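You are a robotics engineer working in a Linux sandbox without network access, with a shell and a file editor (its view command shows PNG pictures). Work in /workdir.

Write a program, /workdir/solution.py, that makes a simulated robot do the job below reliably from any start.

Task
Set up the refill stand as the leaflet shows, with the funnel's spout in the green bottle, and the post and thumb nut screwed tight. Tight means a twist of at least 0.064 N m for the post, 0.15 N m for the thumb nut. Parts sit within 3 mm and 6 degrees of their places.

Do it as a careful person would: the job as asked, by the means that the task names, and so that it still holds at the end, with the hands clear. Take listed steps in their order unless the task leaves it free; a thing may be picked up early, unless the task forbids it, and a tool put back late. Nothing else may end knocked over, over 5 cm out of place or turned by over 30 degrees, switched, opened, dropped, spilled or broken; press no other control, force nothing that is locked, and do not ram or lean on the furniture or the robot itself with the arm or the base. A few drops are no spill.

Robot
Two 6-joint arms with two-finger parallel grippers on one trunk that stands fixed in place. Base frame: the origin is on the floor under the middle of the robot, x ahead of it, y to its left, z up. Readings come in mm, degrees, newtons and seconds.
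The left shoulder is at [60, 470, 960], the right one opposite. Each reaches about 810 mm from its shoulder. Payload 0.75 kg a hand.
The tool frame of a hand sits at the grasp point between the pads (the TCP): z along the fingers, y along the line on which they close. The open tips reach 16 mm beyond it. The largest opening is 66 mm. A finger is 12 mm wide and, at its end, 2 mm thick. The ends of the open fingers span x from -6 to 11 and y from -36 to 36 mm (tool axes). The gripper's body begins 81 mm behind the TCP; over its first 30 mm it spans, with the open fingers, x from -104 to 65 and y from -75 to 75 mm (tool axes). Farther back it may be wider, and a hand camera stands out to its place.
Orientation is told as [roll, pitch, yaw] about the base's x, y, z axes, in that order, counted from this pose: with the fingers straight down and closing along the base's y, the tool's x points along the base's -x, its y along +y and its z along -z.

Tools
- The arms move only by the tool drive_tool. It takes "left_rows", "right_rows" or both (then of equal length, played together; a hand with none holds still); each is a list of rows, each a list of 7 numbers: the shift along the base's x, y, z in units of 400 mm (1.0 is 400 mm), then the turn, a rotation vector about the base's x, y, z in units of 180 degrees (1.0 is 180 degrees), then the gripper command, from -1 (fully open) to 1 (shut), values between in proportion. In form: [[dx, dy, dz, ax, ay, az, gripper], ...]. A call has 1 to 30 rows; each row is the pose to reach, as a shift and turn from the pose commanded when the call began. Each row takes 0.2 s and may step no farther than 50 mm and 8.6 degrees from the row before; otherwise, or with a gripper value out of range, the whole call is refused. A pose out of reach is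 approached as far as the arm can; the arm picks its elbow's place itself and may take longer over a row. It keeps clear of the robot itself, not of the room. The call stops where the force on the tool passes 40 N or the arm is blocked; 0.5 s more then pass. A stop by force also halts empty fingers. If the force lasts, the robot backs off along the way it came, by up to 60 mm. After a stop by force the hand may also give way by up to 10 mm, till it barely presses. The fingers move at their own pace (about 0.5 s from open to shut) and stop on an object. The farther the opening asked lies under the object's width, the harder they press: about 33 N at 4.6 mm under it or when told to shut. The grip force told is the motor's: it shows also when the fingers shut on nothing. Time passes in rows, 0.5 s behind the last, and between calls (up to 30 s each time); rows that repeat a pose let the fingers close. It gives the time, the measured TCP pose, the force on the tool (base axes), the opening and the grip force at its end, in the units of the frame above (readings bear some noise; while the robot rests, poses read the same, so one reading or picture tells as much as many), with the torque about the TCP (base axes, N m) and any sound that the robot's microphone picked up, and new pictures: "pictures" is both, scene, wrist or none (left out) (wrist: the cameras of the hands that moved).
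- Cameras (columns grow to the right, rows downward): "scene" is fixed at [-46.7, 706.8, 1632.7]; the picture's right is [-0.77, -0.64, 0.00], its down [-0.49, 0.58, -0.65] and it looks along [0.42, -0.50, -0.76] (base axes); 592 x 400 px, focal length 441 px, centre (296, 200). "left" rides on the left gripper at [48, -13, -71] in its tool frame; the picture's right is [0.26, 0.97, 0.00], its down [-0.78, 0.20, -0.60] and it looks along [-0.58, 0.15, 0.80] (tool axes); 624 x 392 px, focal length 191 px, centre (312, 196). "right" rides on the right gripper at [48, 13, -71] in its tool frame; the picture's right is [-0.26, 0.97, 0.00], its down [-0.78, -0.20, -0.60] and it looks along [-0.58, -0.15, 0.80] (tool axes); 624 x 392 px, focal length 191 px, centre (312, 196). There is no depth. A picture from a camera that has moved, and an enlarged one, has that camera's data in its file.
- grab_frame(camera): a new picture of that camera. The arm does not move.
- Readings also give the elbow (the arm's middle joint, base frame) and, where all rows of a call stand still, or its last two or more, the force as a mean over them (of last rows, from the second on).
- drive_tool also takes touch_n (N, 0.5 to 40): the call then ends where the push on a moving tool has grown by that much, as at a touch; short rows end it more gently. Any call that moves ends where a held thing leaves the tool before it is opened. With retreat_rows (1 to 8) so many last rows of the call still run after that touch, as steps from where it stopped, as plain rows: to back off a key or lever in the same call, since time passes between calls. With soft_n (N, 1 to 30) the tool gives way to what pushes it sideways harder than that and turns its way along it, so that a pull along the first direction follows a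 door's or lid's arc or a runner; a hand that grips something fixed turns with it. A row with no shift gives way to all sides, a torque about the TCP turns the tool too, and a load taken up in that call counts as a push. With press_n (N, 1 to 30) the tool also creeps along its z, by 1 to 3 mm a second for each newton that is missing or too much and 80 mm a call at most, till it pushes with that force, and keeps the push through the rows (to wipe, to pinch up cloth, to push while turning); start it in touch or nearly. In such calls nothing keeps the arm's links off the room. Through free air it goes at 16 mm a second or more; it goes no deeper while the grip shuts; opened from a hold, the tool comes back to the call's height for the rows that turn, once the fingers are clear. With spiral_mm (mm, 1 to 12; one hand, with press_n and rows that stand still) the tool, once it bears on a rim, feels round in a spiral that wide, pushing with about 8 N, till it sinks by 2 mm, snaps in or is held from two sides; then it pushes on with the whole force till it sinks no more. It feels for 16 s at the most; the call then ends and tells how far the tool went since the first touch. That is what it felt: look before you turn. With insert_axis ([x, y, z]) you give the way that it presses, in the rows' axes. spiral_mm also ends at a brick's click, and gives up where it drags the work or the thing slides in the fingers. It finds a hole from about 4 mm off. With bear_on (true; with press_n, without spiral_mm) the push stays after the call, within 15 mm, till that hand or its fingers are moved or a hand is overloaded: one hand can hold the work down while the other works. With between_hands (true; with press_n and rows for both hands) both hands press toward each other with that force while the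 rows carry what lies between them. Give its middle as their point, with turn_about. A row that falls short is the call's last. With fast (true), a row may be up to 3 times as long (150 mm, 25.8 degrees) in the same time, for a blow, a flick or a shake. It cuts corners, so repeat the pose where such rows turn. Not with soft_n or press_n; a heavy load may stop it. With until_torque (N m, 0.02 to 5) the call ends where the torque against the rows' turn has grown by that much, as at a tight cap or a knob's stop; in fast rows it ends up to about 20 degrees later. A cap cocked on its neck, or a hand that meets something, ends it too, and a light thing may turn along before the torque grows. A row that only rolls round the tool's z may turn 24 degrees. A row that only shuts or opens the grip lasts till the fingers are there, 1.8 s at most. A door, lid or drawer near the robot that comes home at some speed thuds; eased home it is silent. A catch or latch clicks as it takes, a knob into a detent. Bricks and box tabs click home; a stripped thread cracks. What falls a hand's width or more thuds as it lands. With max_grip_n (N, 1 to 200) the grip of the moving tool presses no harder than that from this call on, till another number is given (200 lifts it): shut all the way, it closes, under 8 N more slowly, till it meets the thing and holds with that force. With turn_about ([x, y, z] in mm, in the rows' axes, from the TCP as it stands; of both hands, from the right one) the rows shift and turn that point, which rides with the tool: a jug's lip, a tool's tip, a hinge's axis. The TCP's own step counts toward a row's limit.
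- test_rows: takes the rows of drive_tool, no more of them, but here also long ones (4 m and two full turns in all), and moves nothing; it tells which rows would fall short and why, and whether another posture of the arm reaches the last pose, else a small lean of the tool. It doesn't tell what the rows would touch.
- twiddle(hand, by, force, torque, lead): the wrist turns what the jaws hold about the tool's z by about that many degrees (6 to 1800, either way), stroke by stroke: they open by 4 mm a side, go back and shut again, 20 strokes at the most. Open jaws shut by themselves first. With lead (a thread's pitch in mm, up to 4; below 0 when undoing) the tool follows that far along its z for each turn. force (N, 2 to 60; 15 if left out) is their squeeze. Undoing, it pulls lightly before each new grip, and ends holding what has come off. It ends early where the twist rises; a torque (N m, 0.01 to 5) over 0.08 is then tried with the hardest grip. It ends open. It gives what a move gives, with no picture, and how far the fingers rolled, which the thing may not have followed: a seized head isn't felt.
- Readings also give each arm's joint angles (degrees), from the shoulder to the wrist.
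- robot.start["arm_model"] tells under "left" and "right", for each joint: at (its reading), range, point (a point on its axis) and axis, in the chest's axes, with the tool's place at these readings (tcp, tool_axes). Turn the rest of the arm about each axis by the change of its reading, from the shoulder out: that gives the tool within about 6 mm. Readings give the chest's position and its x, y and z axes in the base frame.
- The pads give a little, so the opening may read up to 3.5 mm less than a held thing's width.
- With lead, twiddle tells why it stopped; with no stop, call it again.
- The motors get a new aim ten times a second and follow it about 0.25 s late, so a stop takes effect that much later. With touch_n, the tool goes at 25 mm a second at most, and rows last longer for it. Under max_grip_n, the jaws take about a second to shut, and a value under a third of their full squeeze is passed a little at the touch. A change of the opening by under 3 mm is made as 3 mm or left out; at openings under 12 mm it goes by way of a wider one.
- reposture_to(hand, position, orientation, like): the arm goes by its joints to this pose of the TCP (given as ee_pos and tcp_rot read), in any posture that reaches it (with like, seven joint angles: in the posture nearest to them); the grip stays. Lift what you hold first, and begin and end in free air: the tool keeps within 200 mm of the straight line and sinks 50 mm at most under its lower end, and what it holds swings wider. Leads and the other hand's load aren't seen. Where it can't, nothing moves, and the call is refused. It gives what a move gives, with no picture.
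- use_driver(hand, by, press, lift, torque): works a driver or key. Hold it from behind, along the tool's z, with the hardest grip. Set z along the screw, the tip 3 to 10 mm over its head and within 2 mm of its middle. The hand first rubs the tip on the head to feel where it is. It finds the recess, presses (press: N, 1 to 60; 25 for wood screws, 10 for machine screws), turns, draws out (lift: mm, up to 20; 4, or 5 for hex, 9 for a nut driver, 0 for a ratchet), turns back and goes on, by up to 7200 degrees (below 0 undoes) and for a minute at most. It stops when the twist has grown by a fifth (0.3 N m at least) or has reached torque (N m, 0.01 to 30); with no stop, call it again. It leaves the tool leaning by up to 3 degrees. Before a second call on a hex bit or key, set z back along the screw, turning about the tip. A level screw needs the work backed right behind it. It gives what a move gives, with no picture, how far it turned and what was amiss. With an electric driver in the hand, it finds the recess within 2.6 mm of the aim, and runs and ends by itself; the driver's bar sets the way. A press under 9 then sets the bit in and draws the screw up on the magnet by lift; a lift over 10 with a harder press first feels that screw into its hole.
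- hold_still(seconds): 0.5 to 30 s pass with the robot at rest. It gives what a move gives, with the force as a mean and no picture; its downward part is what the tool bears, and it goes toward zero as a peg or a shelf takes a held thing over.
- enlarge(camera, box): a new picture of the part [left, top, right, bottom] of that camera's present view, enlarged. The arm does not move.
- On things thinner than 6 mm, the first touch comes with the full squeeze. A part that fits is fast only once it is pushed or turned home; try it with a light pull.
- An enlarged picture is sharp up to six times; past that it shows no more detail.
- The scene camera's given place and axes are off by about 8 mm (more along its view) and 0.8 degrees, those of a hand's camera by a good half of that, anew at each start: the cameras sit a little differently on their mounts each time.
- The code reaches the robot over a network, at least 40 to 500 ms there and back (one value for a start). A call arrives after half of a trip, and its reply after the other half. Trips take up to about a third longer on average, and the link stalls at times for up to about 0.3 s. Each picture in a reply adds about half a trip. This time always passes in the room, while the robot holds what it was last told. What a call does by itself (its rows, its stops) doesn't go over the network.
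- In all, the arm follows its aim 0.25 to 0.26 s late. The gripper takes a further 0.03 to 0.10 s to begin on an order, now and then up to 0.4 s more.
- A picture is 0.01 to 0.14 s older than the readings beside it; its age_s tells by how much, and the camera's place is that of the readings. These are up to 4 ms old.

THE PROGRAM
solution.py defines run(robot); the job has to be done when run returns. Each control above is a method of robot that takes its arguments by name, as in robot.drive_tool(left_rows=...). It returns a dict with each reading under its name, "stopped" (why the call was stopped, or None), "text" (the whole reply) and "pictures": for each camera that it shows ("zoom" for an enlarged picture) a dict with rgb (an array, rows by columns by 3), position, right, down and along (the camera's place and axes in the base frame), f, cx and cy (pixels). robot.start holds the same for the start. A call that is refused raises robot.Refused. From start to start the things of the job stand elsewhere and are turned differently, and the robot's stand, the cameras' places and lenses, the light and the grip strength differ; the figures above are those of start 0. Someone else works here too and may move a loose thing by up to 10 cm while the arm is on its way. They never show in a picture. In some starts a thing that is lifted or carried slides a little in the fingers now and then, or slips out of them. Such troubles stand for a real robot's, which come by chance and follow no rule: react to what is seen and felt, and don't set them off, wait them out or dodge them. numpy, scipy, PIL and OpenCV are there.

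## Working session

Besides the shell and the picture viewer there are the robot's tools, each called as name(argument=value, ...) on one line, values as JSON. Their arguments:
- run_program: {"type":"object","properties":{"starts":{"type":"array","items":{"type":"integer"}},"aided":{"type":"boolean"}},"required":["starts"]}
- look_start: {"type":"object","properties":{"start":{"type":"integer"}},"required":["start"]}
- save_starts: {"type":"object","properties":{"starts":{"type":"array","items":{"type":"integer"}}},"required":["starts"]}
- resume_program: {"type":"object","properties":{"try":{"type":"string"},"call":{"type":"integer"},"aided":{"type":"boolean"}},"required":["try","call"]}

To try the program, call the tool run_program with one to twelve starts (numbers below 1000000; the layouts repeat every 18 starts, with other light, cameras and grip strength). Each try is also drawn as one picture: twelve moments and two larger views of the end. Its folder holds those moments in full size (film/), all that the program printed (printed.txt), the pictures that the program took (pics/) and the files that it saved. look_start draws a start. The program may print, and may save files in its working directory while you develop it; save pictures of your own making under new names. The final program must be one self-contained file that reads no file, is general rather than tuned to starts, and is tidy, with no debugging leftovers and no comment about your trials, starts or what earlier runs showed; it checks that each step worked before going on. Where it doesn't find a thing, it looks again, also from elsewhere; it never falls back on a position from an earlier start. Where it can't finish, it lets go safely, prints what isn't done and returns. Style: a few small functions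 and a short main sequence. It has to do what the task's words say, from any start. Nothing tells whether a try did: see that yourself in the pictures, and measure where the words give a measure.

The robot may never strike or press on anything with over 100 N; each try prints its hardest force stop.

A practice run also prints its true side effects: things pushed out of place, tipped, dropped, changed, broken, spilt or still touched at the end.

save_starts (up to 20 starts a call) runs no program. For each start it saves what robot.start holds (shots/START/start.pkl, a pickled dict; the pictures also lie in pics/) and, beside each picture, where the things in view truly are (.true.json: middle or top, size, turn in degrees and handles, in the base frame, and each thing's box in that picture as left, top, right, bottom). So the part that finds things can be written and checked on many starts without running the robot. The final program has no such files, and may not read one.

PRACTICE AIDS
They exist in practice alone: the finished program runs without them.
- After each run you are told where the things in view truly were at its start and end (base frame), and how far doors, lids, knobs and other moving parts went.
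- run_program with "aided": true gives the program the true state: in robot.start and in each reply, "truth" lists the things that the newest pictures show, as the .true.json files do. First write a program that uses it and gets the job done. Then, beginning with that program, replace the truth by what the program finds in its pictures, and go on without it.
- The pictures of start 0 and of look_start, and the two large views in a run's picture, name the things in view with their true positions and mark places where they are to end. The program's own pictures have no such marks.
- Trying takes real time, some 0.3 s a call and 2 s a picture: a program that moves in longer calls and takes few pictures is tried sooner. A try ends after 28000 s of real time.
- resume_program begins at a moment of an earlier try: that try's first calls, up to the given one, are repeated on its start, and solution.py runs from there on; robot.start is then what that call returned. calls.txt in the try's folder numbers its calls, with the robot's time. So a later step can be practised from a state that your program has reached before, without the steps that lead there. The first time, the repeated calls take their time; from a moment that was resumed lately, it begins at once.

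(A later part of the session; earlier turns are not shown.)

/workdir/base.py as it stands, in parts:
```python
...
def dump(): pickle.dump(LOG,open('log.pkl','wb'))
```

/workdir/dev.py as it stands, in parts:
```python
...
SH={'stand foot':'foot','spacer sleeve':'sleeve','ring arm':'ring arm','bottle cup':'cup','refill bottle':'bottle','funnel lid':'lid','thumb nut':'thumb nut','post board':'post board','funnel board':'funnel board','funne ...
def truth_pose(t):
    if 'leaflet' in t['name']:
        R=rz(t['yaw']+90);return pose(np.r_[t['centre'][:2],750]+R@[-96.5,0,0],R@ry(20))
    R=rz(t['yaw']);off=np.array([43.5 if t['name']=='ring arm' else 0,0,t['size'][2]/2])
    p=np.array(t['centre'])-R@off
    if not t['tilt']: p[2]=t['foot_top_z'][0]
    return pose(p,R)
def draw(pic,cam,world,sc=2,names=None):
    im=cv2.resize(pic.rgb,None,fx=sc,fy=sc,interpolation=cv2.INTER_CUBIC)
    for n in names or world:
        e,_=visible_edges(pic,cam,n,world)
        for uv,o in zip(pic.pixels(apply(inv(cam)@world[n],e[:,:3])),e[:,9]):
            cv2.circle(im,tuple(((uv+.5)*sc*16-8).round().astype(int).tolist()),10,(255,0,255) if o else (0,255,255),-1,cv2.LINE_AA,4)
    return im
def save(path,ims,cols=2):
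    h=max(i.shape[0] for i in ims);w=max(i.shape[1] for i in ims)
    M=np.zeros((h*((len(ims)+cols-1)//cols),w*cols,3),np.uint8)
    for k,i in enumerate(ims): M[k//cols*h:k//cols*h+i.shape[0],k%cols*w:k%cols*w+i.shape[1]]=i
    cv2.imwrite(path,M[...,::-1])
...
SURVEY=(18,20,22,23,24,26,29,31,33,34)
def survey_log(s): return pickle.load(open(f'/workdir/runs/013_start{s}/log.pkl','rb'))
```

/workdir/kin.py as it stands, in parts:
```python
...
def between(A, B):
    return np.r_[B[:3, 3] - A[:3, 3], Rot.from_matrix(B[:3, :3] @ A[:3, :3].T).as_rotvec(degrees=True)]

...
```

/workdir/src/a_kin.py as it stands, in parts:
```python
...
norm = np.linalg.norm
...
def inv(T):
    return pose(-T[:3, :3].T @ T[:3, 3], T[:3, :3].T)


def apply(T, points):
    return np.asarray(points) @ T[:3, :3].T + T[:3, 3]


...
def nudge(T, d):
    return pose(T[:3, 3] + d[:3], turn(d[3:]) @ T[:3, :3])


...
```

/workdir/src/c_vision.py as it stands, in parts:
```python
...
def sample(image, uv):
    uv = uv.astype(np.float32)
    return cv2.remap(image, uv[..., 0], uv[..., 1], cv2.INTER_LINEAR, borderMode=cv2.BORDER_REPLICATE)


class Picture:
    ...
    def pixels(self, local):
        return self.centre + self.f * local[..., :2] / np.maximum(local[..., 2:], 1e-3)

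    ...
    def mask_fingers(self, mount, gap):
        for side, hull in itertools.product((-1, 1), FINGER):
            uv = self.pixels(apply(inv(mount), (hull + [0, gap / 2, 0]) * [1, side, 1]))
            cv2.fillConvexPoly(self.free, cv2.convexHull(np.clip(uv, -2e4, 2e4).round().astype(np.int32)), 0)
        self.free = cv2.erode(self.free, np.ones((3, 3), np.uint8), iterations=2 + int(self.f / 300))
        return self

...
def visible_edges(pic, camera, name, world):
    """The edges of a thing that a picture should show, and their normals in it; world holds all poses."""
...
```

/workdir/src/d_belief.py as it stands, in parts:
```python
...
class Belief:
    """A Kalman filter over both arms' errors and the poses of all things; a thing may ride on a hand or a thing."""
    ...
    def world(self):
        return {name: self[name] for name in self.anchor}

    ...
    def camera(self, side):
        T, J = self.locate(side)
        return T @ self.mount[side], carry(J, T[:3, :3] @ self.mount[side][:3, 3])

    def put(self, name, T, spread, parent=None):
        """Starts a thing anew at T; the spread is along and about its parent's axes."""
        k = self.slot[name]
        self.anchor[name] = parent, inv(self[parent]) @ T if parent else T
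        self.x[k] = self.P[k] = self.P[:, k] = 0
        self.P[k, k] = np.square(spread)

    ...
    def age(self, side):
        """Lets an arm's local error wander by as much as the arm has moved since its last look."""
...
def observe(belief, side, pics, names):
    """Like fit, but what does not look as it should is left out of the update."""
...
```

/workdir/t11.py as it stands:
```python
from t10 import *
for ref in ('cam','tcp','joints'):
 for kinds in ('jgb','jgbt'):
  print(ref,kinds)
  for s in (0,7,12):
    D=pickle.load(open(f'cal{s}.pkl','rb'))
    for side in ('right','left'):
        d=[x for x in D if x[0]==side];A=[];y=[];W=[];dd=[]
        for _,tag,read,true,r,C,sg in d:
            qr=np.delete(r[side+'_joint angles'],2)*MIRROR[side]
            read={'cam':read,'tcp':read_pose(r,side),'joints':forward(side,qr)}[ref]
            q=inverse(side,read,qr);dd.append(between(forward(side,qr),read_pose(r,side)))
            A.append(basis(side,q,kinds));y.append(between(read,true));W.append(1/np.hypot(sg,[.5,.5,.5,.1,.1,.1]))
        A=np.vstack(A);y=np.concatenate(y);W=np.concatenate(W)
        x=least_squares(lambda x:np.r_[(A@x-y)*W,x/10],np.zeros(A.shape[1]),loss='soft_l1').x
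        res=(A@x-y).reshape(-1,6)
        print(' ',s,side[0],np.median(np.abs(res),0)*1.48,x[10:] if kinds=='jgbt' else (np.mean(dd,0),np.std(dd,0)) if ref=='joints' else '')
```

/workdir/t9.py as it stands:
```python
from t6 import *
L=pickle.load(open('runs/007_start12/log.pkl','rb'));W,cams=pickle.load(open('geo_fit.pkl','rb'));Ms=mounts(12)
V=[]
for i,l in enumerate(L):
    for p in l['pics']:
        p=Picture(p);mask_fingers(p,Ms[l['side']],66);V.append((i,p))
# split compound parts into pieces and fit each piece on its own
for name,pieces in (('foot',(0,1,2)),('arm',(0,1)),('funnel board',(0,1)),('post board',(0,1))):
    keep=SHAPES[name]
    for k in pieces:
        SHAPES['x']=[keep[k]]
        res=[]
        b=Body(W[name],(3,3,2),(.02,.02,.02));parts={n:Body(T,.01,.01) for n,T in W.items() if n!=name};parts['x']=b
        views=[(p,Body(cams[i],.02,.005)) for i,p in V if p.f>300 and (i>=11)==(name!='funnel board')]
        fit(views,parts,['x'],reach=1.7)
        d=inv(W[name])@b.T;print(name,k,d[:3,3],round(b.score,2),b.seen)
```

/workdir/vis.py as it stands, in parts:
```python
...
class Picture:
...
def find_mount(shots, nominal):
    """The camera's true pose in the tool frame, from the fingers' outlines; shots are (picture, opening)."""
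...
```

```bash
cd /workdir && cat src/c_vision.py src/d_belief.py
```

```text
# ---------------------------------------------------------------- edges in pictures

def lathe_edges(profile, eye, step):
    run = np.diff(profile, axis=0)
    length = norm(run, axis=1)
    normal = run[:, ::-1] * [1, -1] / length[:, None]
    away, toward = np.hypot(eye[0], eye[1]) + 1e-6, np.arctan2(eye[1], eye[0])
    out = []
    for k, (r, z) in enumerate(profile):
        a = np.linspace(0, 2 * np.pi, max(10, int(2 * np.pi * r / step)) * (r > 0), endpoint=False)
        sides = normal[max(k - 1, 0):k + 1]
        facing = np.outer(away * np.cos(a - toward) - r, sides[:, 0]) + (eye[2] - z) * sides[:, 1] > 0
        outline = facing[:, 0] != facing[:, -1]
        keep = outline | (facing.all(1) & (sides[0] @ sides[-1] < 0.9))
        c, s, (wide, high) = np.cos(a[keep]), np.sin(a[keep]), sides.mean(0) * 0.2
        out.append(np.c_[r * c, r * s, z + 0 * c, -s, c, 0 * c, wide * c, wide * s, high + 0 * c, outline[keep]])
    for k, (nr, nz) in enumerate(normal):
        c = (nr * profile[k, 0] + nz * (profile[k, 1] - eye[2])) / (nr * away) if nr > 0.05 else 2
        if abs(c) < 1:
            n = int(length[k] / step) + 1
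            r, z = (profile[k] + np.outer((np.arange(n) + 0.5) / n, run[k])).T
            for a in toward + np.arccos(c) * np.array([-1, 1]):
                radial = np.array([np.cos(a), np.sin(a), 0])
                rest = np.r_[(radial * run[k, 0] + UP * run[k, 1]) / length[k], (radial * nr + UP * nz) * 0.2, 1]
                out.append(np.c_[np.outer(r, radial) + np.outer(z, UP), np.tile(rest, (n, 1))])
    return np.vstack(out)


def box_edges(corners, bevel, eye, step):
    out = [np.zeros((0, 10))]
    for along, a, b in itertools.product(range(3), (0, 1), (0, 1)):
        i, j = (along + 1) % 3, (along + 2) % 3
        p, sign, bulge = np.zeros((3, 3))
        sign[i], sign[j], p[i], p[j] = 2 * a - 1, 2 * b - 1, corners[a, i], corners[b, j]
        p -= sign * bevel
        sight = (eye - p) * sign
        if (sight[i] > 0) != (sight[j] > 0):
            lo, hi = corners[:, along] + [bevel + 1, -bevel - 1]
            n = int(abs(hi - lo) / step) + 1
            bulge[i], bulge[j] = abs(sight[j]), abs(sight[i])
            points = np.tile(p + sign * bulge * bevel / norm(bulge), (n, 1))
            points[:, along] = lo + (hi - lo) * (np.arange(n) + 0.5) / n
            out.append(np.c_[points, np.tile(np.r_[np.eye(3)[along], sign * 0.8, 1], (n, 1))])
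    return np.vstack(out)


def edges(name, eye, step):
    """A thing's edges as seen from eye. A row holds a point, its tangent, a hair outward and 1 for an outline."""
    return np.vstack([lathe_edges(b, eye - a, step) + np.r_[a, np.zeros(7)] if kind == 'lathe'
                      else box_edges(a, b, eye, step) for kind, a, b in SHAPES[name]])


def lathe_hit(profile, eye, rays):
    best = np.full(len(rays), np.inf)
    flat, cross = (rays[:, :2] ** 2).sum(1), rays[:, :2] @ eye[:2]
    near = np.nonzero(eye[:2] @ eye[:2] - cross ** 2 / flat < profile[:, 0].max() ** 2)[0]
    if len(near):
        flat, cross, dz = flat[near, None], cross[near, None], rays[near, 2:]
        (r0, z0), (widen, rise) = profile[:-1].T, np.diff(profile, axis=0).T
        rise = np.where(rise == 0, 0.01, rise)
        slope = widen / rise
        at = r0 + slope * (eye[2] - z0)
        A, B, C = flat - (slope * dz) ** 2, cross - at * slope * dz, eye[:2] @ eye[:2] - at ** 2
        root = B * B - A * C
        t = (-B + np.sqrt(np.abs(root)) * np.array([-1, 1])[:, None, None]) / A
        share = (eye[2] + t * dz - z0) / rise
        t[(root < 0) | (share < 0) | (share > 1) | (t < 0)] = np.inf
        best[near] = t.min((0, 2))
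    return best


def first_hit(name, T, eye, rays):
    """How far along each ray, in ray lengths, the thing at pose T is first met."""
    eye, rays = apply(inv(T), eye), rays @ T[:3, :3]
    rays, best = np.where(np.abs(rays) < 1e-9, 1e-9, rays), np.inf
    for kind, a, b in SHAPES[name]:
        if kind == 'box':
            core = a + np.array([[0.4], [-0.4]]) * b - [[0, 0, 0], [0, 0, 6 * (name == 'foot')]]
            t = (core[:, None] - eye) / rays
            enter, leave = t.min(0).max(1), t.max(0).min(1)
            best = np.minimum(best, np.where((enter < leave) & (enter > 0), enter, np.inf))
        else:
            best = np.minimum(best, lathe_hit(b, eye - a, rays))
    return best


def sample(image, uv):
    uv = uv.astype(np.float32)
    return cv2.remap(image, uv[..., 0], uv[..., 1], cv2.INTER_LINEAR, borderMode=cv2.BORDER_REPLICATE)


class Picture:
    def __init__(self, shot):
        self.rgb = shot['rgb']
        self.soft = cv2.GaussianBlur(np.sqrt(self.rgb.astype(np.float32) + 6) * 16, (0, 0), 0.7)
        self.f, self.centre = shot['f'], np.array([shot['cx'], shot['cy']]) - 0.5
        self.size = np.array(self.rgb.shape[1::-1])
        self.free = np.ones(self.rgb.shape[:2], np.uint8)

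    def pixels(self, local):
        return self.centre + self.f * local[..., :2] / np.maximum(local[..., 2:], 1e-3)

    def shows(self, uv, margin=3):
        inside = ((uv > margin) & (uv < self.size - 1 - margin)).all(-1)
        at = np.clip(uv, 0, self.size - 1).round().astype(int)
        return inside & (self.free[at[..., 1], at[..., 0]] > 0)

    def mask_fingers(self, mount, gap):
        for side, hull in itertools.product((-1, 1), FINGER):
            uv = self.pixels(apply(inv(mount), (hull + [0, gap / 2, 0]) * [1, side, 1]))
            cv2.fillConvexPoly(self.free, cv2.convexHull(np.clip(uv, -2e4, 2e4).round().astype(np.int32)), 0)
        self.free = cv2.erode(self.free, np.ones((3, 3), np.uint8), iterations=2 + int(self.f / 300))
        return self

    def peaks(self, uv, normal, reach):
        """Where, within reach pixels across each edge point, the colour steps, and how clearly."""
        line = uv[:, None] + normal[:, None] * np.arange(-reach - 1, reach + 2)[:, None]
        colour = sum(sample(self.soft, line + k * normal[:, None, ::-1] * [1.5, -1.5]) for k in (-1, 0, 1)) / 3
        step = colour[:, 2:] - colour[:, :-2]
        grey = step.mean(2, keepdims=True)
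        strength = np.sqrt(grey[..., 0] ** 2 + 2 * ((step - grey) ** 2).sum(2)) * self.shows(line[:, 1:-1], 1)
        a, b, c = strength[:, :-2], strength[:, 1:-1], strength[:, 2:]
        peak = (b > a) & (b >= c) & (a > 0) & (c > 0)
        offset = np.arange(1 - reach, reach) + 0.5 * (a - c) / np.minimum(a - 2 * b + c, -1e-6) * peak
        return offset, peak * np.clip((b - 4) / 16, 0, 1) * (0.6 + 0.4 * np.minimum(b / 60, 1))


def visible_edges(pic, camera, name, world):
    """The edges of a thing that a picture should show, and their normals in it; world holds all poses."""
    T, eye = world[name], camera[:3, 3]
    e = edges(name, apply(inv(T), eye), max(0.6, 4 * norm(eye - apply(T, SKIN[name].mean(0))) / pic.f))
    local = inv(camera) @ T
    p = apply(local, e[:, :3])
    e = e[(p[:, 2] > 15) & pic.shows(pic.pixels(p))]
    for other in world:
        if len(e):
            rays = apply(T, e[:, :3] + e[:, 6:9]) - eye
            e = e[first_hit(other, world[other], eye, rays) > 1 - 0.5 / norm(rays, axis=1)]
    d = pic.pixels(apply(local, e[:, :3] + 0.1 * e[:, 3:6])) - pic.pixels(apply(local, e[:, :3]))
    return e, d[:, ::-1] * [1, -1] / (norm(d, axis=1, keepdims=True) + 1e-9)


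def finger_outline(pic, mount, gap):
    """Points on the fingers' outlines, their pixels and their outward normals there."""
    line = np.repeat([0, 1, 2], (30, 8, 20))
    share = np.r_[np.linspace(.06, .94, 30), np.linspace(.2, .8, 8), np.linspace(.08, .92, 20)][:, None]
    run = (FINGER_EDGES[:, 1] - FINGER_EDGES[:, 0])[line]
    outward = np.array([(-.3, -1, 0), (0, -.5, 1), (1, 1, 0)])[line]
    P, run, outward = (np.vstack([v * [1, -1, 1], v])
                       for v in (FINGER_EDGES[line, 0] + run * share + [0, gap / 2, 0], run, outward))
    uv, ahead, out = (pic.pixels(apply(inv(mount), P + d)) for d in (0, run / 100, outward))
    normal = (ahead - uv)[:, ::-1] * [1, -1]
    return P, uv, normal * (np.sign((normal * (out - uv)).sum(1)) / norm(normal, axis=1))[:, None]


def find_mount(pics, gap, nominal):
    """The camera's true pose in the tool frame, from the open fingers, and the share of their outline found."""
    P, _, normal = finger_outline(pics[0], nominal, gap)
    shifts = np.mgrid[-12:13, -12:13, -12:13].reshape(3, -1).T
    uv, grey = pics[0].pixels(apply(inv(nominal), P - shifts[:, None])), pics[0].soft.mean(2)
    contrast = sample(grey, uv + 2 * normal) - sample(grey, uv - 2 * normal)
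    d = np.r_[shifts[np.clip(contrast, -25, 25).sum(1).argmax()], 0., 0, 0]
    for width in (1., .6, .4, .3, .2, .2):
        seen = []
        for pic in pics:
            P, uv, normal = finger_outline(pic, nudge(nominal, d), gap)
            offset, w = pic.peaks(uv, normal, 20)
            w = w * np.exp(-0.5 * (offset / np.hypot(width * pic.f / 90, 0.7)) ** 2)
            ok, place = w.sum(1) > 0.2, (uv * normal).sum(1) + (w * offset).sum(1) / (w.sum(1) + 1e-9)
            seen.append((pic, P[ok], normal[ok], place[ok]))
        d = least_squares(lambda v: np.concatenate([v / [3, 3, 3, .3, .3, .3]] + [
            (pic.pixels(apply(inv(nudge(nominal, v)), P)) * n).sum(1) - at for pic, P, n, at in seen]),
            d, loss='soft_l1').x
    return nudge(nominal, d), len(seen[0][1]) / len(uv)


# ---------------------------------------------------------------- where the things and the hands truly are

WANDER = np.array([.6, .6, .6, .13, .13, .13])
ARM_SPREAD = np.r_[1.5, 1.5, 1.5, 3.5, 2, 4, .4, 1.5, 2.5, 2.5, 6, 6, 5, .4, .4, 1.5, WANDER]


def true_tool(side, motors, errors):
    """The tool's pose at these motor angles, and how it moves with the arm's errors.

    The errors are the joints' offsets, their sag, the base's shift and lean, the hand's length and a local rest."""
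    load = jacobian(side, motors)[1]
    q = motors + errors[:6] + load * np.r_[0, errors[6:10], 0]
    J, T = jacobian(side, q)[0], forward(side, q)
    base = carry(np.eye(6)[:, :5], T[:3, 3] - SHOULDER[side])
    B = np.c_[J, (J * load)[:, 1:5], base, np.r_[T[:3, 2], 0, 0, 0], np.eye(6)]
    return nudge(T, B[:, 10:] @ errors[10:]), B


class Belief:
    """A Kalman filter over both arms' errors and the poses of all things; a thing may ride on a hand or a thing."""

    def __init__(self):
        spreads = {**{side: ARM_SPREAD for side in SHOULDER}, **{name: np.ones(6) for name in SHAPES}}
        ends = np.cumsum([len(s) for s in spreads.values()])
        self.slot = {name: np.arange(end - len(s), end) for (name, s), end in zip(spreads.items(), ends)}
        self.x, self.P = np.zeros(ends[-1]), np.diag(np.concatenate(list(spreads.values())) ** 2)
        self.anchor, self.motors, self.mount, self.looked_at = {}, {}, {}, {}

    def __contains__(self, name):
        return name in self.anchor

    def __getitem__(self, name):
        return self.locate(name)[0]

    def world(self):
        return {name: self[name] for name in self.anchor}

    def locate(self, name):
        """The pose of a thing or a hand, and how it moves with the state."""
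        J, k = np.zeros((6, len(self.x))), self.slot[name]
        if name in SHOULDER:
            T, J[:, k] = true_tool(name, self.motors[name], self.x[k])
            return T, J
        parent, local = self.anchor[name]
        base, J = self.locate(parent) if parent else (np.eye(4), J)
        T = base @ nudge(local, self.x[k])
        J = carry(J, T[:3, 3] - base[:3, 3])
        J[:, k] = np.kron(np.eye(2), base[:3, :3])
        return T, J

    def camera(self, side):
        T, J = self.locate(side)
        return T @ self.mount[side], carry(J, T[:3, :3] @ self.mount[side][:3, 3])

    def put(self, name, T, spread, parent=None):
        """Starts a thing anew at T; the spread is along and about its parent's axes."""
        k = self.slot[name]
        self.anchor[name] = parent, inv(self[parent]) @ T if parent else T
        self.x[k] = self.P[k] = self.P[:, k] = 0
        self.P[k, k] = np.square(spread)

    def loosen(self, name, spread):
        k = self.slot[name][-6:]
        self.P[k, k] += np.square(spread)

    def parent(self, name):
        return self.anchor[name][0] if name in self.anchor else None

    def state(self):
        return self.x.copy(), self.P.copy(), dict(self.anchor)

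    def restore(self, state):
        self.x, self.P, self.anchor = state[0].copy(), state[1].copy(), dict(state[2])

    def age(self, side):
        """Lets an arm's local error wander by as much as the arm has moved since its last look."""
        k, moved = self.slot[side][-6:], norm(self.motors[side] - self.looked_at.get(side, 0))
        kept = 0.97 * np.exp(-moved / 50)
        self.x[k] *= kept
        self.P[k] *= kept
        self.P[:, k] *= kept
        self.loosen(side, WANDER * np.sqrt(1 - kept ** 2))
        self.looked_at[side] = self.motors[side]

    def motors_for(self, side, T):
        """The motor angles that truly bring the tool to T."""
        errors, q = self.x[self.slot[side]], inverse(side, T)
        B = true_tool(side, q - errors[:6], errors)[1]
        q = inverse(side, nudge(T, -B[:, 10:] @ errors[10:])) - errors[:6]
        return q - jacobian(side, q)[1] * np.r_[0, errors[6:10], 0]


class Trace:
    """A thing's edges in one picture, with the colour steps near each."""

    def __init__(self, belief, side, pic, name, world, camera):
        self.pic, self.name = pic, name
        self.e, self.normal = visible_edges(pic, camera[0], name, world)
        if len(self.e):
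            self.at, D, self.scale = self.project(belief.locate(name), camera)
            self.doubt = np.sqrt(((D @ belief.P) * D).sum(1).mean()) / self.scale

    def project(self, thing, camera):
        """How far along their normals the edges lie, how that moves with the state, and the pixels per mm."""
        (T, J), (C, Jc) = thing, camera
        P = apply(T, self.e[:, :3])
        local = apply(inv(C), P)
        z, self.uv = local[:, 2:], self.pic.pixels(local)
        d = self.pic.f / z * np.c_[self.normal, -(self.normal * local[:, :2]).sum(1) / z[:, 0]] @ C[:3, :3].T
        D = np.c_[d, np.radians(np.cross(P - T[:3, 3], d))] @ (J - carry(Jc, T[:3, 3] - C[:3, 3]))
        return (self.uv * self.normal).sum(1), D, self.pic.f / np.median(z)

    def gather(self, width):
        offset, self.weight = self.pic.peaks(self.uv, self.normal, int(min(2.5 * width * self.scale, 70)) + 4)
        self.place, self.width = self.at[:, None] + offset, width

    def pull(self, belief, camera, narrowing):
        """The normal equations by which the colour steps pull on the state."""
        at, D, scale = self.project(belief.locate(self.name), camera)
        width, miss = max(0.2, self.width * narrowing) * scale, self.place - at[:, None]
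        w = self.weight * np.exp(-0.5 * (miss / np.hypot(width, 0.7)) ** 2)
        total = w.sum(1) + 1e-9
        self.found = total / (total + 0.15)
        W = self.found * (0.5 + 0.5 * self.e[:, 9]) / (0.25 + 0.25 * width ** 2) / max(1, len(at) / 50)
        return D.T @ (D * W[:, None]), D.T @ (W * (w * miss).sum(1) / total)


def fit(belief, side, pics, names):
    """Updates the belief till the things' edges lie on the pictures'; gives each one's share of outline found."""
    prior, info = belief.x.copy(), np.linalg.inv(belief.P)
    for stage in range(5):
        world, camera = belief.world(), belief.camera(side)
        traces = [t for t in (Trace(belief, side, p, n, world, camera) for p in pics for n in names) if len(t.e) > 5]
        for t in traces:
            t.gather(min(1.3 * t.doubt + 0.3, 16) / 3 ** stage)
        last = all(t.width < 0.5 for t in traces)
        for narrowing in np.geomspace(1, 0.33, 5):
            H, g, camera = info.copy(), info @ (prior - belief.x), belief.camera(side)
            for t in traces:
                dH, dg = t.pull(belief, camera, narrowing)
                H, g = H + dH, g + dg
            belief.x += np.linalg.solve(H, g) * (1 if last else 1.3)
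        if last:
            break
    belief.P = np.linalg.inv(H)
    found = {n: np.concatenate([t.found[t.e[:, 9] > 0] for t in traces if t.name == n] + [[]]) for n in names}
    return {n: f.mean() for n, f in found.items() if len(f) >= 15}


def observe(belief, side, pics, names):
    """Like fit, but what does not look as it should is left out of the update."""
    before = belief.state()
    scores = fit(belief, side, pics, names)
    good = [n for n in scores if scores[n] > 0.45]
    if len(good) < len(scores):
        belief.restore(before)
        scores.update(fit(belief, side, pics, good))
    return scores
```

```bash
cd /workdir && cat src/e_arm.py dev.py tools/build.py exp.py tools/mont.py
```

```text
# ---------------------------------------------------------------- moving an arm

FRICTION = np.array([.15, .6, .42, .22, .2, .05])


def read_pose(reply, side):
    return pose(reply[side + '_ee_pos'], Rot.from_euler('xyz', reply[side + '_tcp_rot'], degrees=True).as_matrix() @ DOWN)


def steps(A, B, mm, deg):
    """The poses of a straight move from A to B."""
    d = between(A, B)
    n = int(max(norm(d[:3]) / mm, norm(d[3:]) / deg)) + 1
    return [nudge(A, d * (i + 1) / n) for i in range(n)]


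class Arm:
    """An arm that is told true poses. Each joint's aim leads it by its droop and by its friction band."""

    def __init__(self, robot, belief, side):
        self.robot, self.belief, self.side, self.grip, self.held = robot, belief, side, -1., None
        self.droop, self.slack = np.zeros(6), np.zeros(6)
        self.resume(robot.start)
        shot = robot.start['pictures'][side]
        U, _, V = np.linalg.svd(np.column_stack([shot['right'], shot['down'], shot['along']]))
        belief.mount[side] = inv(read_pose(robot.start, side)) @ pose(shot['position'], U @ V)

    @property
    def tool(self):
        return self.belief[self.side]

    def take(self, reply):
        self.q = self.belief.motors[self.side] = inverse(self.side, read_pose(reply, self.side))
        self.gap, self.reply = reply[self.side + '_finger_gap'], reply

    def resume(self, reply):
        """Carries on after a call that left the commanded pose wherever it ended."""
        self.take(reply)
        self.sent = forward(self.side, self.q + self.droop + FRICTION * self.slack)

    def send(self, poses, **options):
        """Commands these poses; false if the arm was stopped on the way."""
        while poses:
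            rows = [[*between(self.sent, T) / np.repeat([400, 180], 3), self.grip] for T in poses[:30]]
            reply = self.robot.drive_tool(**{self.side + '_rows': rows}, **options)
            self.take(reply)
            self.sent, poses = poses[:30][-1], poses[30:]
            if reply['stopped'] or 'press_n' in options:
                self.resume(reply)
            if reply['stopped']:
                return False
        return True

    def play(self, path, free=True, share=1., **options):
        """Runs through these motor angles. Only a move in free air teaches the droop."""
        start, last, slack, poses = self.q, self.q, self.slack, [self.sent]
        for q in path:
            slack, last = np.clip(slack + (q - last) / 0.05, -1, 1), q
            lead = self.droop + FRICTION * (self.slack + share * (slack - self.slack))
            poses += steps(poses[-1], forward(self.side, q + lead), 49, 8.4)
        done = self.send(poses[1:] + poses[-1:], **options)
        if done and free:
            lead = inverse(self.side, self.sent) - self.q
            self.slack = np.where(np.abs(self.q - start) > 0.3, slack, np.clip((lead - self.droop) / FRICTION, -1, 1))
            self.droop = lead - FRICTION * self.slack
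        else:
            self.slack = slack
        return done

    def follow(self, poses, **options):
        return self.play([self.belief.motors_for(self.side, T) for T in poses], **options)

    def line(self, T, mm=20, **options):
        return self.follow(steps(self.tool, T, mm, 6), **options)

    def settle(self, point, target, within=0.6, tries=8):
        """Brings a point of the tool's frame onto a target by the three large joints, which move most finely."""
        weight = np.array([1, 1, 0.4])
        for _ in range(tries):
            miss = (target - apply(self.tool, point)) * weight
            if norm(miss) < within:
                break
            J = carry(jacobian(self.side, self.q)[0], self.tool[:3, :3] @ point)[:3, :3] * weight[:, None]
            change = 0.8 * np.linalg.solve(J.T @ J + 0.5 * np.eye(3), J.T @ miss)
            self.play([self.q + np.r_[change, 0, 0, 0]], share=0.6)
        return norm((target - apply(self.tool, point)) * weight)

    def fingers(self, gap, **options):
        self.grip = float(np.clip(1 - gap / 33, -1, 1))
        self.send([self.sent], **options)

    def pictures(self, *spots):
        """A wide picture and one enlarged on each spot, a (place, radius)."""
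        self.take(self.robot.hold_still(seconds=0.5))
        pics = [Picture(self.robot.grab_frame(camera=self.side)['pictures'][self.side])]
        wide, camera = pics[0], self.belief.camera(self.side)[0]
        for place, radius in spots:
            local = apply(inv(camera), place)
            half = np.clip(wide.f * radius / max(local[2], 1), 33, 130) * wide.size / wide.size[1]
            middle = np.clip(wide.pixels(local), half, wide.size - half)
            corners = [int(v) for v in np.r_[middle - half, middle + half]]
            pics.append(Picture(self.robot.enlarge(camera=self.side, box=corners)['pictures']['zoom']))
        return pics

    def look(self, *spots):
        """Updates the belief from new pictures; gives how well each thing in view looks as it should."""
        self.pics = [p.mask_fingers(self.belief.mount[self.side], self.gap) for p in self.pictures(*spots)]
        self.belief.age(self.side)
        return observe(self.belief, self.side, self.pics, list(self.belief.anchor))

    def calibrate(self):
        """Finds how the camera sits on the hand."""
        pics = self.pictures((apply(self.tool, [0, 0, 0]), 45))
        self.belief.mount[self.side], found = find_mount(pics, self.gap, self.belief.mount[self.side])
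        return found


import pickle,sys,json,glob,time
for _f in sorted(glob.glob('/workdir/src/*.py')): exec(compile(open(_f).read(),_f,'exec'))
np.set_printoptions(precision=2,suppress=True,linewidth=170)
SH={'stand foot':'foot','spacer sleeve':'sleeve','ring arm':'ring arm','bottle cup':'cup','refill bottle':'bottle','funnel lid':'lid','thumb nut':'thumb nut','post board':'post board','funnel board':'funnel board','funnel':'funnel','post':'post','strainer':'strainer','refill stand leaflet':'leaflet'}
def truth_pose(t):
    if 'leaflet' in t['name']:
        R=rz(t['yaw']+90);return pose(np.r_[t['centre'][:2],750]+R@[-96.5,0,0],R@ry(20))
    R=rz(t['yaw']);off=np.array([43.5 if t['name']=='ring arm' else 0,0,t['size'][2]/2])
    p=np.array(t['centre'])-R@off
    if not t['tilt']: p[2]=t['foot_top_z'][0]
    return pose(p,R)
def draw(pic,cam,world,sc=2,names=None):
    im=cv2.resize(pic.rgb,None,fx=sc,fy=sc,interpolation=cv2.INTER_CUBIC)
    for n in names or world:
        e,_=visible_edges(pic,cam,n,world)
        for uv,o in zip(pic.pixels(apply(inv(cam)@world[n],e[:,:3])),e[:,9]):
            cv2.circle(im,tuple(((uv+.5)*sc*16-8).round().astype(int).tolist()),10,(255,0,255) if o else (0,255,255),-1,cv2.LINE_AA,4)
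    return im
def save(path,ims,cols=2):
    h=max(i.shape[0] for i in ims);w=max(i.shape[1] for i in ims)
    M=np.zeros((h*((len(ims)+cols-1)//cols),w*cols,3),np.uint8)
    for k,i in enumerate(ims): M[k//cols*h:k//cols*h+i.shape[0],k%cols*w:k%cols*w+i.shape[1]]=i
    cv2.imwrite(path,M[...,::-1])
def loadpic(f):
    d=json.load(open(f[:-4]+'.json'));d['rgb']=cv2.imread(f)[...,::-1].copy();return Picture(d)
SURVEY=(18,20,22,23,24,26,29,31,33,34)
def survey_log(s): return pickle.load(open(f'/workdir/runs/013_start{s}/log.pkl','rb'))
import sys,glob
src=''.join(open(f).read() for f in sorted(glob.glob('/workdir/src/*.py'))).rstrip()+'\n'
extra=''.join('\n\n'+open('/workdir/'+f).read() for f in sys.argv[1:])
open('/workdir/solution.py','w').write(src+extra)
import pickle
def run(robot):
    np.set_printoptions(precision=1,suppress=True,linewidth=150)
    B=Belief();A={s:Arm(robot,B,s) for s in SHOULDER};L=[]
    def swing(a,T):
        q1=B.motors_for(a.side,T);n=int(np.abs((q1-a.q)/[4,4,4,7,7,8]).max())+1
        a.play([a.q+(q1-a.q)*(i+1)/n for i in range(n)])
    for a in A.values():
        T=a.tool;T[2,3]=max(T[2,3],1050)
        a.line(T,mm=40)
    swing(A['left'],pose([230,430,1080],aim(0)))
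    for side,views in (('right',[([330,-300,1040],0,0),([440,-300,1040],0,8),([390,-120,1040],20,8)]),('left',[([330,210,1040],0,0),([440,210,1040],0,12),([400,80,1040],-20,15)])):
        a=A[side]
        for k,(p,az,t) in enumerate(views):
            T=pose(p,aim(az,t));swing(a,T)
            a.take(robot.hold_still(seconds=.5));r=robot.grab_frame(camera=side)
            shots=[r['pictures'][side]]
            if k==0: shots.append(robot.enlarge(camera=side,box=[156,98,468,294])['pictures']['zoom'])
            L.append(dict(side=side,q=a.q,gap=a.gap,shots=shots,truth=r.get('truth'),nominal=B.mount[side]))
        swing(a,pose([230,430*np.sign(SHOULDER[side][1]),1080],aim(0)))
    pickle.dump(L,open('log.pkl','wb'))
import sys
from PIL import Image, ImageDraw
out=sys.argv[1]; cols=int(sys.argv[2]); sc=float(sys.argv[3]); fs=sys.argv[4:]
ims=[Image.open(f).convert('RGB') for f in fs]
ims=[i.resize((int(i.width*sc),int(i.height*sc)),Image.LANCZOS) for i in ims]
w=max(i.width for i in ims);h=max(i.height for i in ims)
rows=(len(ims)+cols-1)//cols
M=Image.new('RGB',(w*cols,h*rows))
for k,i in enumerate(ims):
    ImageDraw.Draw(i).text((2,2),'/'.join(fs[k].split('/')[-3:]),fill=(255,255,0))
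    M.paste(i,((k%cols)*w,(k//cols)*h))
M.save(out)
```

View /workdir/start0/pics/000_scene.png

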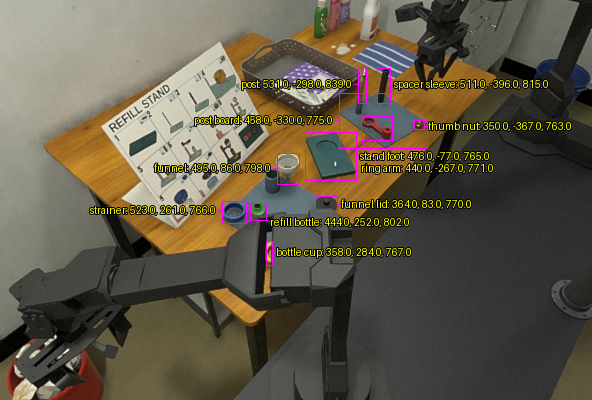

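```bash
cd /workdir && ls v pics shots/0 shots/0/pics runs/013_start18 && python3 -c "
from dev import *
L=survey_log(22)
print(L[0].keys(), L[0]['shots'][0].keys())
for t in L[0]['truth']: print(t)
s=pickle.load(open('shots/4/start.pkl','rb'))
print(s.keys())
"
```

```text
pics:

runs/013_start18:
calls.txt
film
film.png
log.pkl
pics
printed.txt
solution.py

shots/0:
pics
start.pkl

shots/0/pics:
000_left.json
000_left.png
000_left.true.json
000_right.json
000_right.png
000_right.true.json
000_scene.json
000_scene.png
000_scene.true.json

v:
a.png
b.png
dict_keys(['side', 'q', 'gap', 'shots', 'truth', 'nominal']) dict_keys(['position', 'right', 'down', 'along', 'f', 'cx', 'cy', 'age_s', 'rgb'])
{'name': 'stand foot', 'centre': [462.0, -84.0, 765.0], 'size': [170.0, 100.0, 30.0], 'yaw': 41.0, 'tilt': 0, 'foot_top_z': [750.0, 780.0]}
{'name': 'spacer sleeve', 'centre': [500.0, -361.0, 815.0], 'size': [22.0, 22.0, 118.0], 'yaw': -90.0, 'tilt': 0, 'foot_top_z': [756.0, 874.0]}
{'name': 'ring arm', 'centre': [395.0, -384.0, 771.0], 'size': [115.0, 46.0, 30.0], 'yaw': 100.0, 'tilt': 0, 'foot_top_z': [756.0, 786.0]}
{'name': 'bottle cup', 'centre': [346.0, 281.0, 768.0], 'size': [58.0, 58.0, 24.0], 'yaw': -90.0, 'tilt': 0, 'foot_top_z': [756.0, 780.0]}
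{'name': 'refill bottle', 'centre': [430.0, 270.0, 802.0], 'size': [38.0, 38.0, 92.0], 'yaw': -113.0, 'tilt': 0, 'foot_top_z': [756.0, 848.0]}
{'name': 'funnel', 'centre': [524.0, 119.0, 771.0], 'size': [58.0, 58.0, 84.0], 'yaw': -67.0, 'tilt': 74, 'foot_top_z': [721.0, 821.0]}
{'name': 'strainer', 'centre': [337.0, 131.0, 766.0], 'size': [58.0, 58.0, 21.0], 'yaw': -90.0, 'tilt': 0, 'foot_top_z': [756.0, 777.0]}
{'name': 'funnel lid', 'centre': [400.0, 189.0, 770.0], 'size': [58.0, 58.0, 28.0], 'yaw': -90.0, 'tilt': 0, 'foot_top_z': [756.0, 784.0]}
{'name': 'post', 'centre': [500.0, -261.0, 839.0], 'size': [12.0, 12.0, 166.0], 'yaw': -90.0, 'tilt': 0, 'foot_top_z': [756.0, 922.0]}
{'name': 'thumb nut', 'centre': [348.0, -248.0, 763.0], 'size': [28.0, 28.0, 14.0], 'yaw': 85.0, 'tilt': 0, 'foot_top_z': [756.0, 770.0]}
{'name': 'post board', 'centre': [435.0, -307.0, 775.0], 'size': [190.0, 210.0, 51.0], 'yaw': -90.0, 'tilt': 0, 'foot_top_z': [750.0, 801.0]}
{'name': 'funnel board', 'centre': [404.0, 189.0, 781.0], 'size': [210.0, 210.0, 62.0], 'yaw': -90.0, 'tilt': 0, 'foot_top_z': [750.0, 812.0]}
dict_keys(['stopped', 'text', 'time', 'left_ee_pos', 'left_tcp_rot', 'left_force', 'left_moment', 'left_finger_gap', 'left_grasp_force', 'left_joint angles', 'left_elbow', 'right_ee_pos', 'right_tcp_rot', 'right_force', 'right_moment', 'right_finger_gap', 'right_grasp_force', 'right_joint angles', 'right_elbow', 'chest position', 'chest axes', 'pictures', 'arm_model'])
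```

```bash
cd /workdir && mkdir -p old && mv t1.py t2.py t3.py t4.py t5.py t6.py t7.py t8.py t9.py t10.py t11.py kin.py shapes.py vis.py base.py cal0.pkl cal12.pkl cal7.pkl geo_cams.pkl geo_fit.pkl mounts.pkl old/ ; cat > t1.py <<'E'
from dev import *
M={}
for s in SURVEY:
    L=survey_log(s)
    for l in L:
        if len(l['shots'])>1:
            t=time.time()
            m,f=find_mount([Picture(x) for x in l['shots']],l['gap'],l['nominal'])
            M[s,l['side']]=m
            print(s,l['side'],between(l['nominal'],m),round(f,2),round(time.time()-t,2),l['shots'][0]['f'])
pickle.dump(M,open('mounts.pkl','wb'))
E
python3 t1.py
```

```text
18 right [ 5.1  -0.43 -1.92 -0.2  -0.43  0.61] 1.0 0.41 190.8
18 left [-4.04  3.08  3.76  0.14 -0.03  0.32] 1.0 0.28 190.8
20 right [-5.36  1.8   9.41 -0.51 -0.45 -0.25] 0.99 0.3 190.8
20 left [ 4.22 -0.14 -2.41  0.42  0.2  -0.02] 0.99 0.3 190.8
22 right [-3.66 -2.14  4.06  0.15  0.1   0.34] 1.0 0.3 190.8
22 left [ 3.98  1.15 -1.79 -0.05  0.15  0.09] 0.99 0.32 190.8
23 right [-0.48  2.04 -5.41 -0.12 -0.    0.04] 0.97 0.24 190.8
23 left [-0.95 -4.23  8.62  0.4   0.06 -0.21] 0.79 0.24 190.8
24 right [ 3.42  0.08 -2.89 -0.18 -0.3   0.44] 0.95 0.27 190.8
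24 left [ 2.21 -2.46  0.92 -0.07 -0.38  0.33] 0.97 0.26 190.8
26 right [ 0.36 -4.36  1.21  0.15  0.1   0.15] 0.99 0.27 190.8
26 left [-0.64  0.87  2.54 -0.51 -0.11  0.05] 0.96 0.28 190.8
29 right [-0.32 -0.5   0.56  0.19 -0.28  0.14] 0.94 0.27 190.8
29 left [-1.57  1.97  3.5  -0.67 -0.01 -0.08] 0.99 0.25 190.8
31 right [-6.68 -3.29  1.96  0.35 -0.04 -0.06] 0.99 0.24 190.8
31 left [-2.61 -2.73  0.38  0.15 -0.24  0.08] 0.99 0.33 190.8
33 right [-1.25  4.67  3.99  0.26 -0.84 -0.59] 1.0 0.23 190.8
33 left [-2.37 -0.29  5.63 -0.38 -0.34  0.13] 1.0 0.24 190.8
34 right [-1.65  0.75  2.91  0.34 -0.51  0.34] 0.97 0.24 190.8
34 left [-5.86 -2.37  1.18  0.12 -0.06  0.16] 0.99 0.23 190.8
```

```bash
cd /workdir && cat > t2.py <<'E'
from dev import *
M=pickle.load(open('mounts.pkl','rb'))
OUT={}
ims=[]
for s in SURVEY:
    L=survey_log(s);B=Belief()
    TR={}
    for l in L:
        for t in l['truth']:
            if t['name'] in SH and 'size' in t: TR[SH[t['name']]]=t
    for n,t in TR.items():
        if not t['tilt'] or n=='leaflet': B.put(n,truth_pose(t),[.7,.7,.3,.2,.2,.7] if n!='leaflet' else [5,5,5,1,1,1])
    for k,l in enumerate(L):
        side=l['side'];B.motors[side]=l['q'];B.mount[side]=M[s,side];B.age(side)
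        pic=Picture(l['shots'][0]).mask_fingers(B.mount[side],l['gap'])
        t0=time.time()
        names=list(B.anchor)
        if k%3==0:
            # coarse search over camera turns
            cam=B.camera(side)[0];W=B.world();P=[];N=[]
            for n in names:
                if n=='leaflet':continue
                e,nn=visible_edges(pic,cam,n,W);P.append(apply(W[n],e[e[:,9]>0,:3]));N.append(nn[e[:,9]>0])
            P=np.vstack(P);N=np.vstack(N);g=cv2.GaussianBlur(pic.soft,(0,0),1.5)
            best=(-1,0)
            for d in itertools.product(np.arange(-8,8.1,.7),np.arange(-8,8.1,.7),np.arange(-9,9.1,1.5)):
                uv=pic.pixels(apply(inv(nudge(cam,np.r_[0,0,0,d])),P))[None]
                sc=np.minimum(norm(sample(g,uv+2*N)-sample(g,uv-2*N),axis=-1),40).mean()
                if sc>best[0]:best=(sc,d)
            J=B.camera(side)[1];want=np.r_[0,0,0,best[1]]
            K=B.P@J.T@np.linalg.inv(J@B.P@J.T+np.diag([10,10,10,.5,.5,.5])**2)
            Jm=J.copy();Jm[:2]+=np.radians(350)*np.array([-J[4],J[3]]);want[:2]=np.radians(350)*np.array([-want[4],want[3]])
            K=B.P@Jm.T@np.linalg.inv(Jm@B.P@Jm.T+np.diag([3,3,30,5,5,1])**2)
            B.x+=K@want;B.P-=K@Jm@B.P
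        sc=observe(B,side,[pic],names)
        print(s,side,round(time.time()-t0,1),' '.join(f'{n[:6]}:{v:.2f}' for n,v in sc.items()))
        OUT[s,k]=(B.camera(side)[0],B.world(),sc)
        if s in (22,) and k in(0,2,3,5): ims.append(draw(pic,B.camera(side)[0],B.world(),1))
save('v/a.png',ims)
pickle.dump(OUT,open('fitted.pkl','wb'))
E
python3 t2.py
```

```text
18 right 1.0 foot:0.75 sleeve:0.80 ring a:0.81 funnel:0.69 lid:0.66 post:0.77 thumb :0.76 post b:0.84 funnel:0.77
18 right 0.2 foot:0.75 sleeve:0.84 ring a:0.80 funnel:0.73 post:0.75 post b:0.83 funnel:0.85 leafle:0.86
18 right 0.3 foot:0.67 sleeve:0.84 ring a:0.81 bottle:0.79 funnel:0.75 strain:0.67 lid:0.67 post:0.72 thumb :0.83 post b:0.84 funnel:0.74 leafle:0.79
18 left 0.8 foot:0.75 ring a:0.76 bottle:0.62 funnel:0.66 strain:0.80 lid:0.67 funnel:0.79 leafle:0.68
18 left 0.1 foot:0.64 bottle:0.65 funnel:0.78 strain:0.76 funnel:0.71 leafle:0.75
18 left 0.1 foot:0.74 ring a:0.81 bottle:0.70 funnel:0.73 strain:0.79 lid:0.71 thumb :0.79 post b:0.84 funnel:0.77 leafle:0.49
20 right 0.8 foot:0.74 sleeve:0.77 ring a:0.76 thumb :0.69 post b:0.86 funnel:0.61
20 right 0.1 foot:0.85 sleeve:0.82 post:0.59 post b:0.82 leafle:0.57
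20 right 0.4 foot:0.67 sleeve:0.80 ring a:0.82 bottle:0.77 funnel:0.52 strain:0.72 post:0.69 post b:0.80 funnel:0.65 leafle:0.32
20 left 0.9 foot:0.71 cup:0.76 bottle:0.77 funnel:0.68 strain:0.83 post b:0.82 funnel:0.75 leafle:0.48
20 left 0.1 foot:0.85 cup:0.81 bottle:0.70 funnel:0.76 funnel:0.68 leafle:0.52
20 left 0.2 foot:0.79 sleeve:0.84 ring a:0.84 bottle:0.75 funnel:0.68 post:0.68 post b:0.78 funnel:0.74 leafle:0.46
22 right 0.9 foot:0.75 sleeve:0.84 ring a:0.82 post:0.73 thumb :0.82 post b:0.80 funnel:0.84
22 right 0.2 foot:0.69 sleeve:0.84 ring a:0.82 post:0.65 post b:0.84
22 right 0.2 foot:0.78 sleeve:0.83 ring a:0.84 cup:0.75 bottle:0.83 strain:0.75 lid:0.65 post:0.63 post b:0.83 funnel:0.77 leafle:0.75
22 left 0.9 foot:0.71 cup:0.70 bottle:0.63 strain:0.80 lid:0.60 post b:0.83 funnel:0.78 leafle:0.67
22 left 0.1 foot:0.73 bottle:0.63 lid:0.58 funnel:0.71 leafle:0.62
22 left 0.2 foot:0.76 sleeve:0.80 ring a:0.77 bottle:0.68 lid:0.62 thumb :0.77 post b:0.79 funnel:0.73 leafle:0.54
23 right 0.9 foot:0.71 lid:0.65 post:0.71 thumb :0.76 post b:0.79 funnel:0.73
23 right 0.1 foot:0.77 sleeve:0.85 post:0.65 post b:0.77 leafle:0.82
23 right 0.2 foot:0.79 sleeve:0.84 cup:0.81 lid:0.70 post:0.71 post b:0.80 funnel:0.71 leafle:0.69
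23 left 0.8 foot:0.73 cup:0.86 lid:0.65 funnel:0.76 leafle:0.76
23 left 0.1 funnel:0.82 leafle:0.65
23 left 0.2 foot:0.74 post:0.81 post b:0.79 funnel:0.77 leafle:0.53
24 right 0.9 foot:0.68 sleeve:0.80 post:0.65 thumb :0.81 post b:0.79 funnel:0.76 leafle:0.73
24 right 0.2 sleeve:0.77 post:0.35 post b:0.63 leafle:0.85
24 right 0.3 foot:0.75 sleeve:0.74 funnel:0.65 lid:0.51 post:0.65 post b:0.78 funnel:0.76 leafle:0.37
24 left 0.9 foot:0.76 cup:0.83 funnel:0.78 strain:0.83 lid:0.73 post b:0.87 funnel:0.80 leafle:0.68
24 left 0.1 funnel:0.86 funnel:0.85 leafle:0.77
24 left 0.1 foot:0.82 sleeve:0.83 funnel:0.85 post:0.84 post b:0.83 funnel:0.73 leafle:0.64
26 right 1.0 foot:0.60 sleeve:0.76 ring a:0.82 post:0.63 thumb :0.70 post b:0.82 funnel:0.84
26 right 0.3 sleeve:0.80 ring a:0.81 post:0.29 thumb :0.77 post b:0.63 leafle:0.82
26 right 0.4 foot:0.84 sleeve:0.77 ring a:0.82 strain:0.73 lid:0.53 post:0.65 post b:0.78 leafle:0.39 funnel:0.76
26 left 0.8 foot:0.57 cup:0.86 strain:0.66 lid:0.58 leafle:0.75 funnel:0.77
26 left 0.1 leafle:0.70 funnel:0.75
26 left 0.2 foot:0.61 post b:0.78 leafle:0.50 funnel:0.70
29 right 1.0 foot:0.63 sleeve:0.80 ring a:0.78 lid:0.51 post:0.71 post b:0.79 leafle:0.61 funnel:0.75
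29 right 0.2 foot:0.72 sleeve:0.78 post:0.35 post b:0.63 leafle:0.65
29 right 0.2 foot:0.77 sleeve:0.77 cup:0.81 bottle:0.69 lid:0.52 post:0.63 post b:0.73 leafle:0.53 funnel:0.66
29 left 1.3 foot:0.70 cup:0.86 bottle:0.69 lid:0.65 leafle:0.70 funnel:0.75
29 left 0.1 bottle:0.67 leafle:0.63 funnel:0.85
29 left 0.1 foot:0.62 bottle:0.72 post b:0.76 leafle:0.55 funnel:0.72
31 right 0.9 foot:0.80 sleeve:0.76 post:0.73 post b:0.83 funnel:0.87 leafle:0.75
31 right 0.2 foot:0.66 sleeve:0.82 funnel:0.65 lid:0.59 post:0.72 post b:0.80 funnel:0.68
31 right 0.2 foot:0.77 sleeve:0.85 cup:0.84 funnel:0.72 post:0.69 post b:0.77 funnel:0.73 leafle:0.66
31 left 0.7 foot:0.73 cup:0.76 funnel:0.82 leafle:0.64
31 left 0.1 foot:0.83 funnel:0.76 lid:0.67 funnel:0.79 leafle:0.67
31 left 0.1 foot:0.77 cup:0.84 funnel:0.66 lid:0.69 post b:0.78 funnel:0.73 leafle:0.72
33 right 0.9 foot:0.73 sleeve:0.84 ring a:0.82 post:0.72 thumb :0.82 post b:0.81
33 right 0.1 sleeve:0.80 post:0.81 post b:0.82 leafle:0.62
33 right 0.2 foot:0.65 sleeve:0.84 ring a:0.81 bottle:0.84 lid:0.78 post:0.73 post b:0.78 funnel:0.68 leafle:0.65
33 left 1.0 foot:0.66 ring a:0.74 cup:0.76 bottle:0.71 lid:0.58 post b:0.78 funnel:0.71 leafle:0.65
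33 left 0.2 foot:0.74 bottle:0.64 lid:0.34 funnel:0.71 leafle:0.72
33 left 0.1 foot:0.77 sleeve:0.76 ring a:0.75 bottle:0.68 lid:0.65 post:0.75 thumb :0.72 post b:0.79 funnel:0.65 leafle:0.46
34 right 0.9 foot:0.61 sleeve:0.79 ring a:0.82 post:0.71 thumb :0.84 post b:0.82 funnel:0.71
34 right 0.2 foot:0.85 sleeve:0.77 post:0.54 post b:0.75 leafle:0.77
34 right 0.2 foot:0.73 sleeve:0.77 ring a:0.79 lid:0.69 post:0.66 thumb :0.69 post b:0.78 funnel:0.62 leafle:0.57
34 left 0.8 foot:0.60 funnel:0.85 lid:0.63 funnel:0.72 leafle:0.68
34 left 0.1 lid:0.56 funnel:0.85 leafle:0.77
34 left 0.3 foot:0.67 sleeve:0.80 ring a:0.77 lid:0.58 post:0.75 post b:0.81 funnel:0.63 leafle:0.43
```

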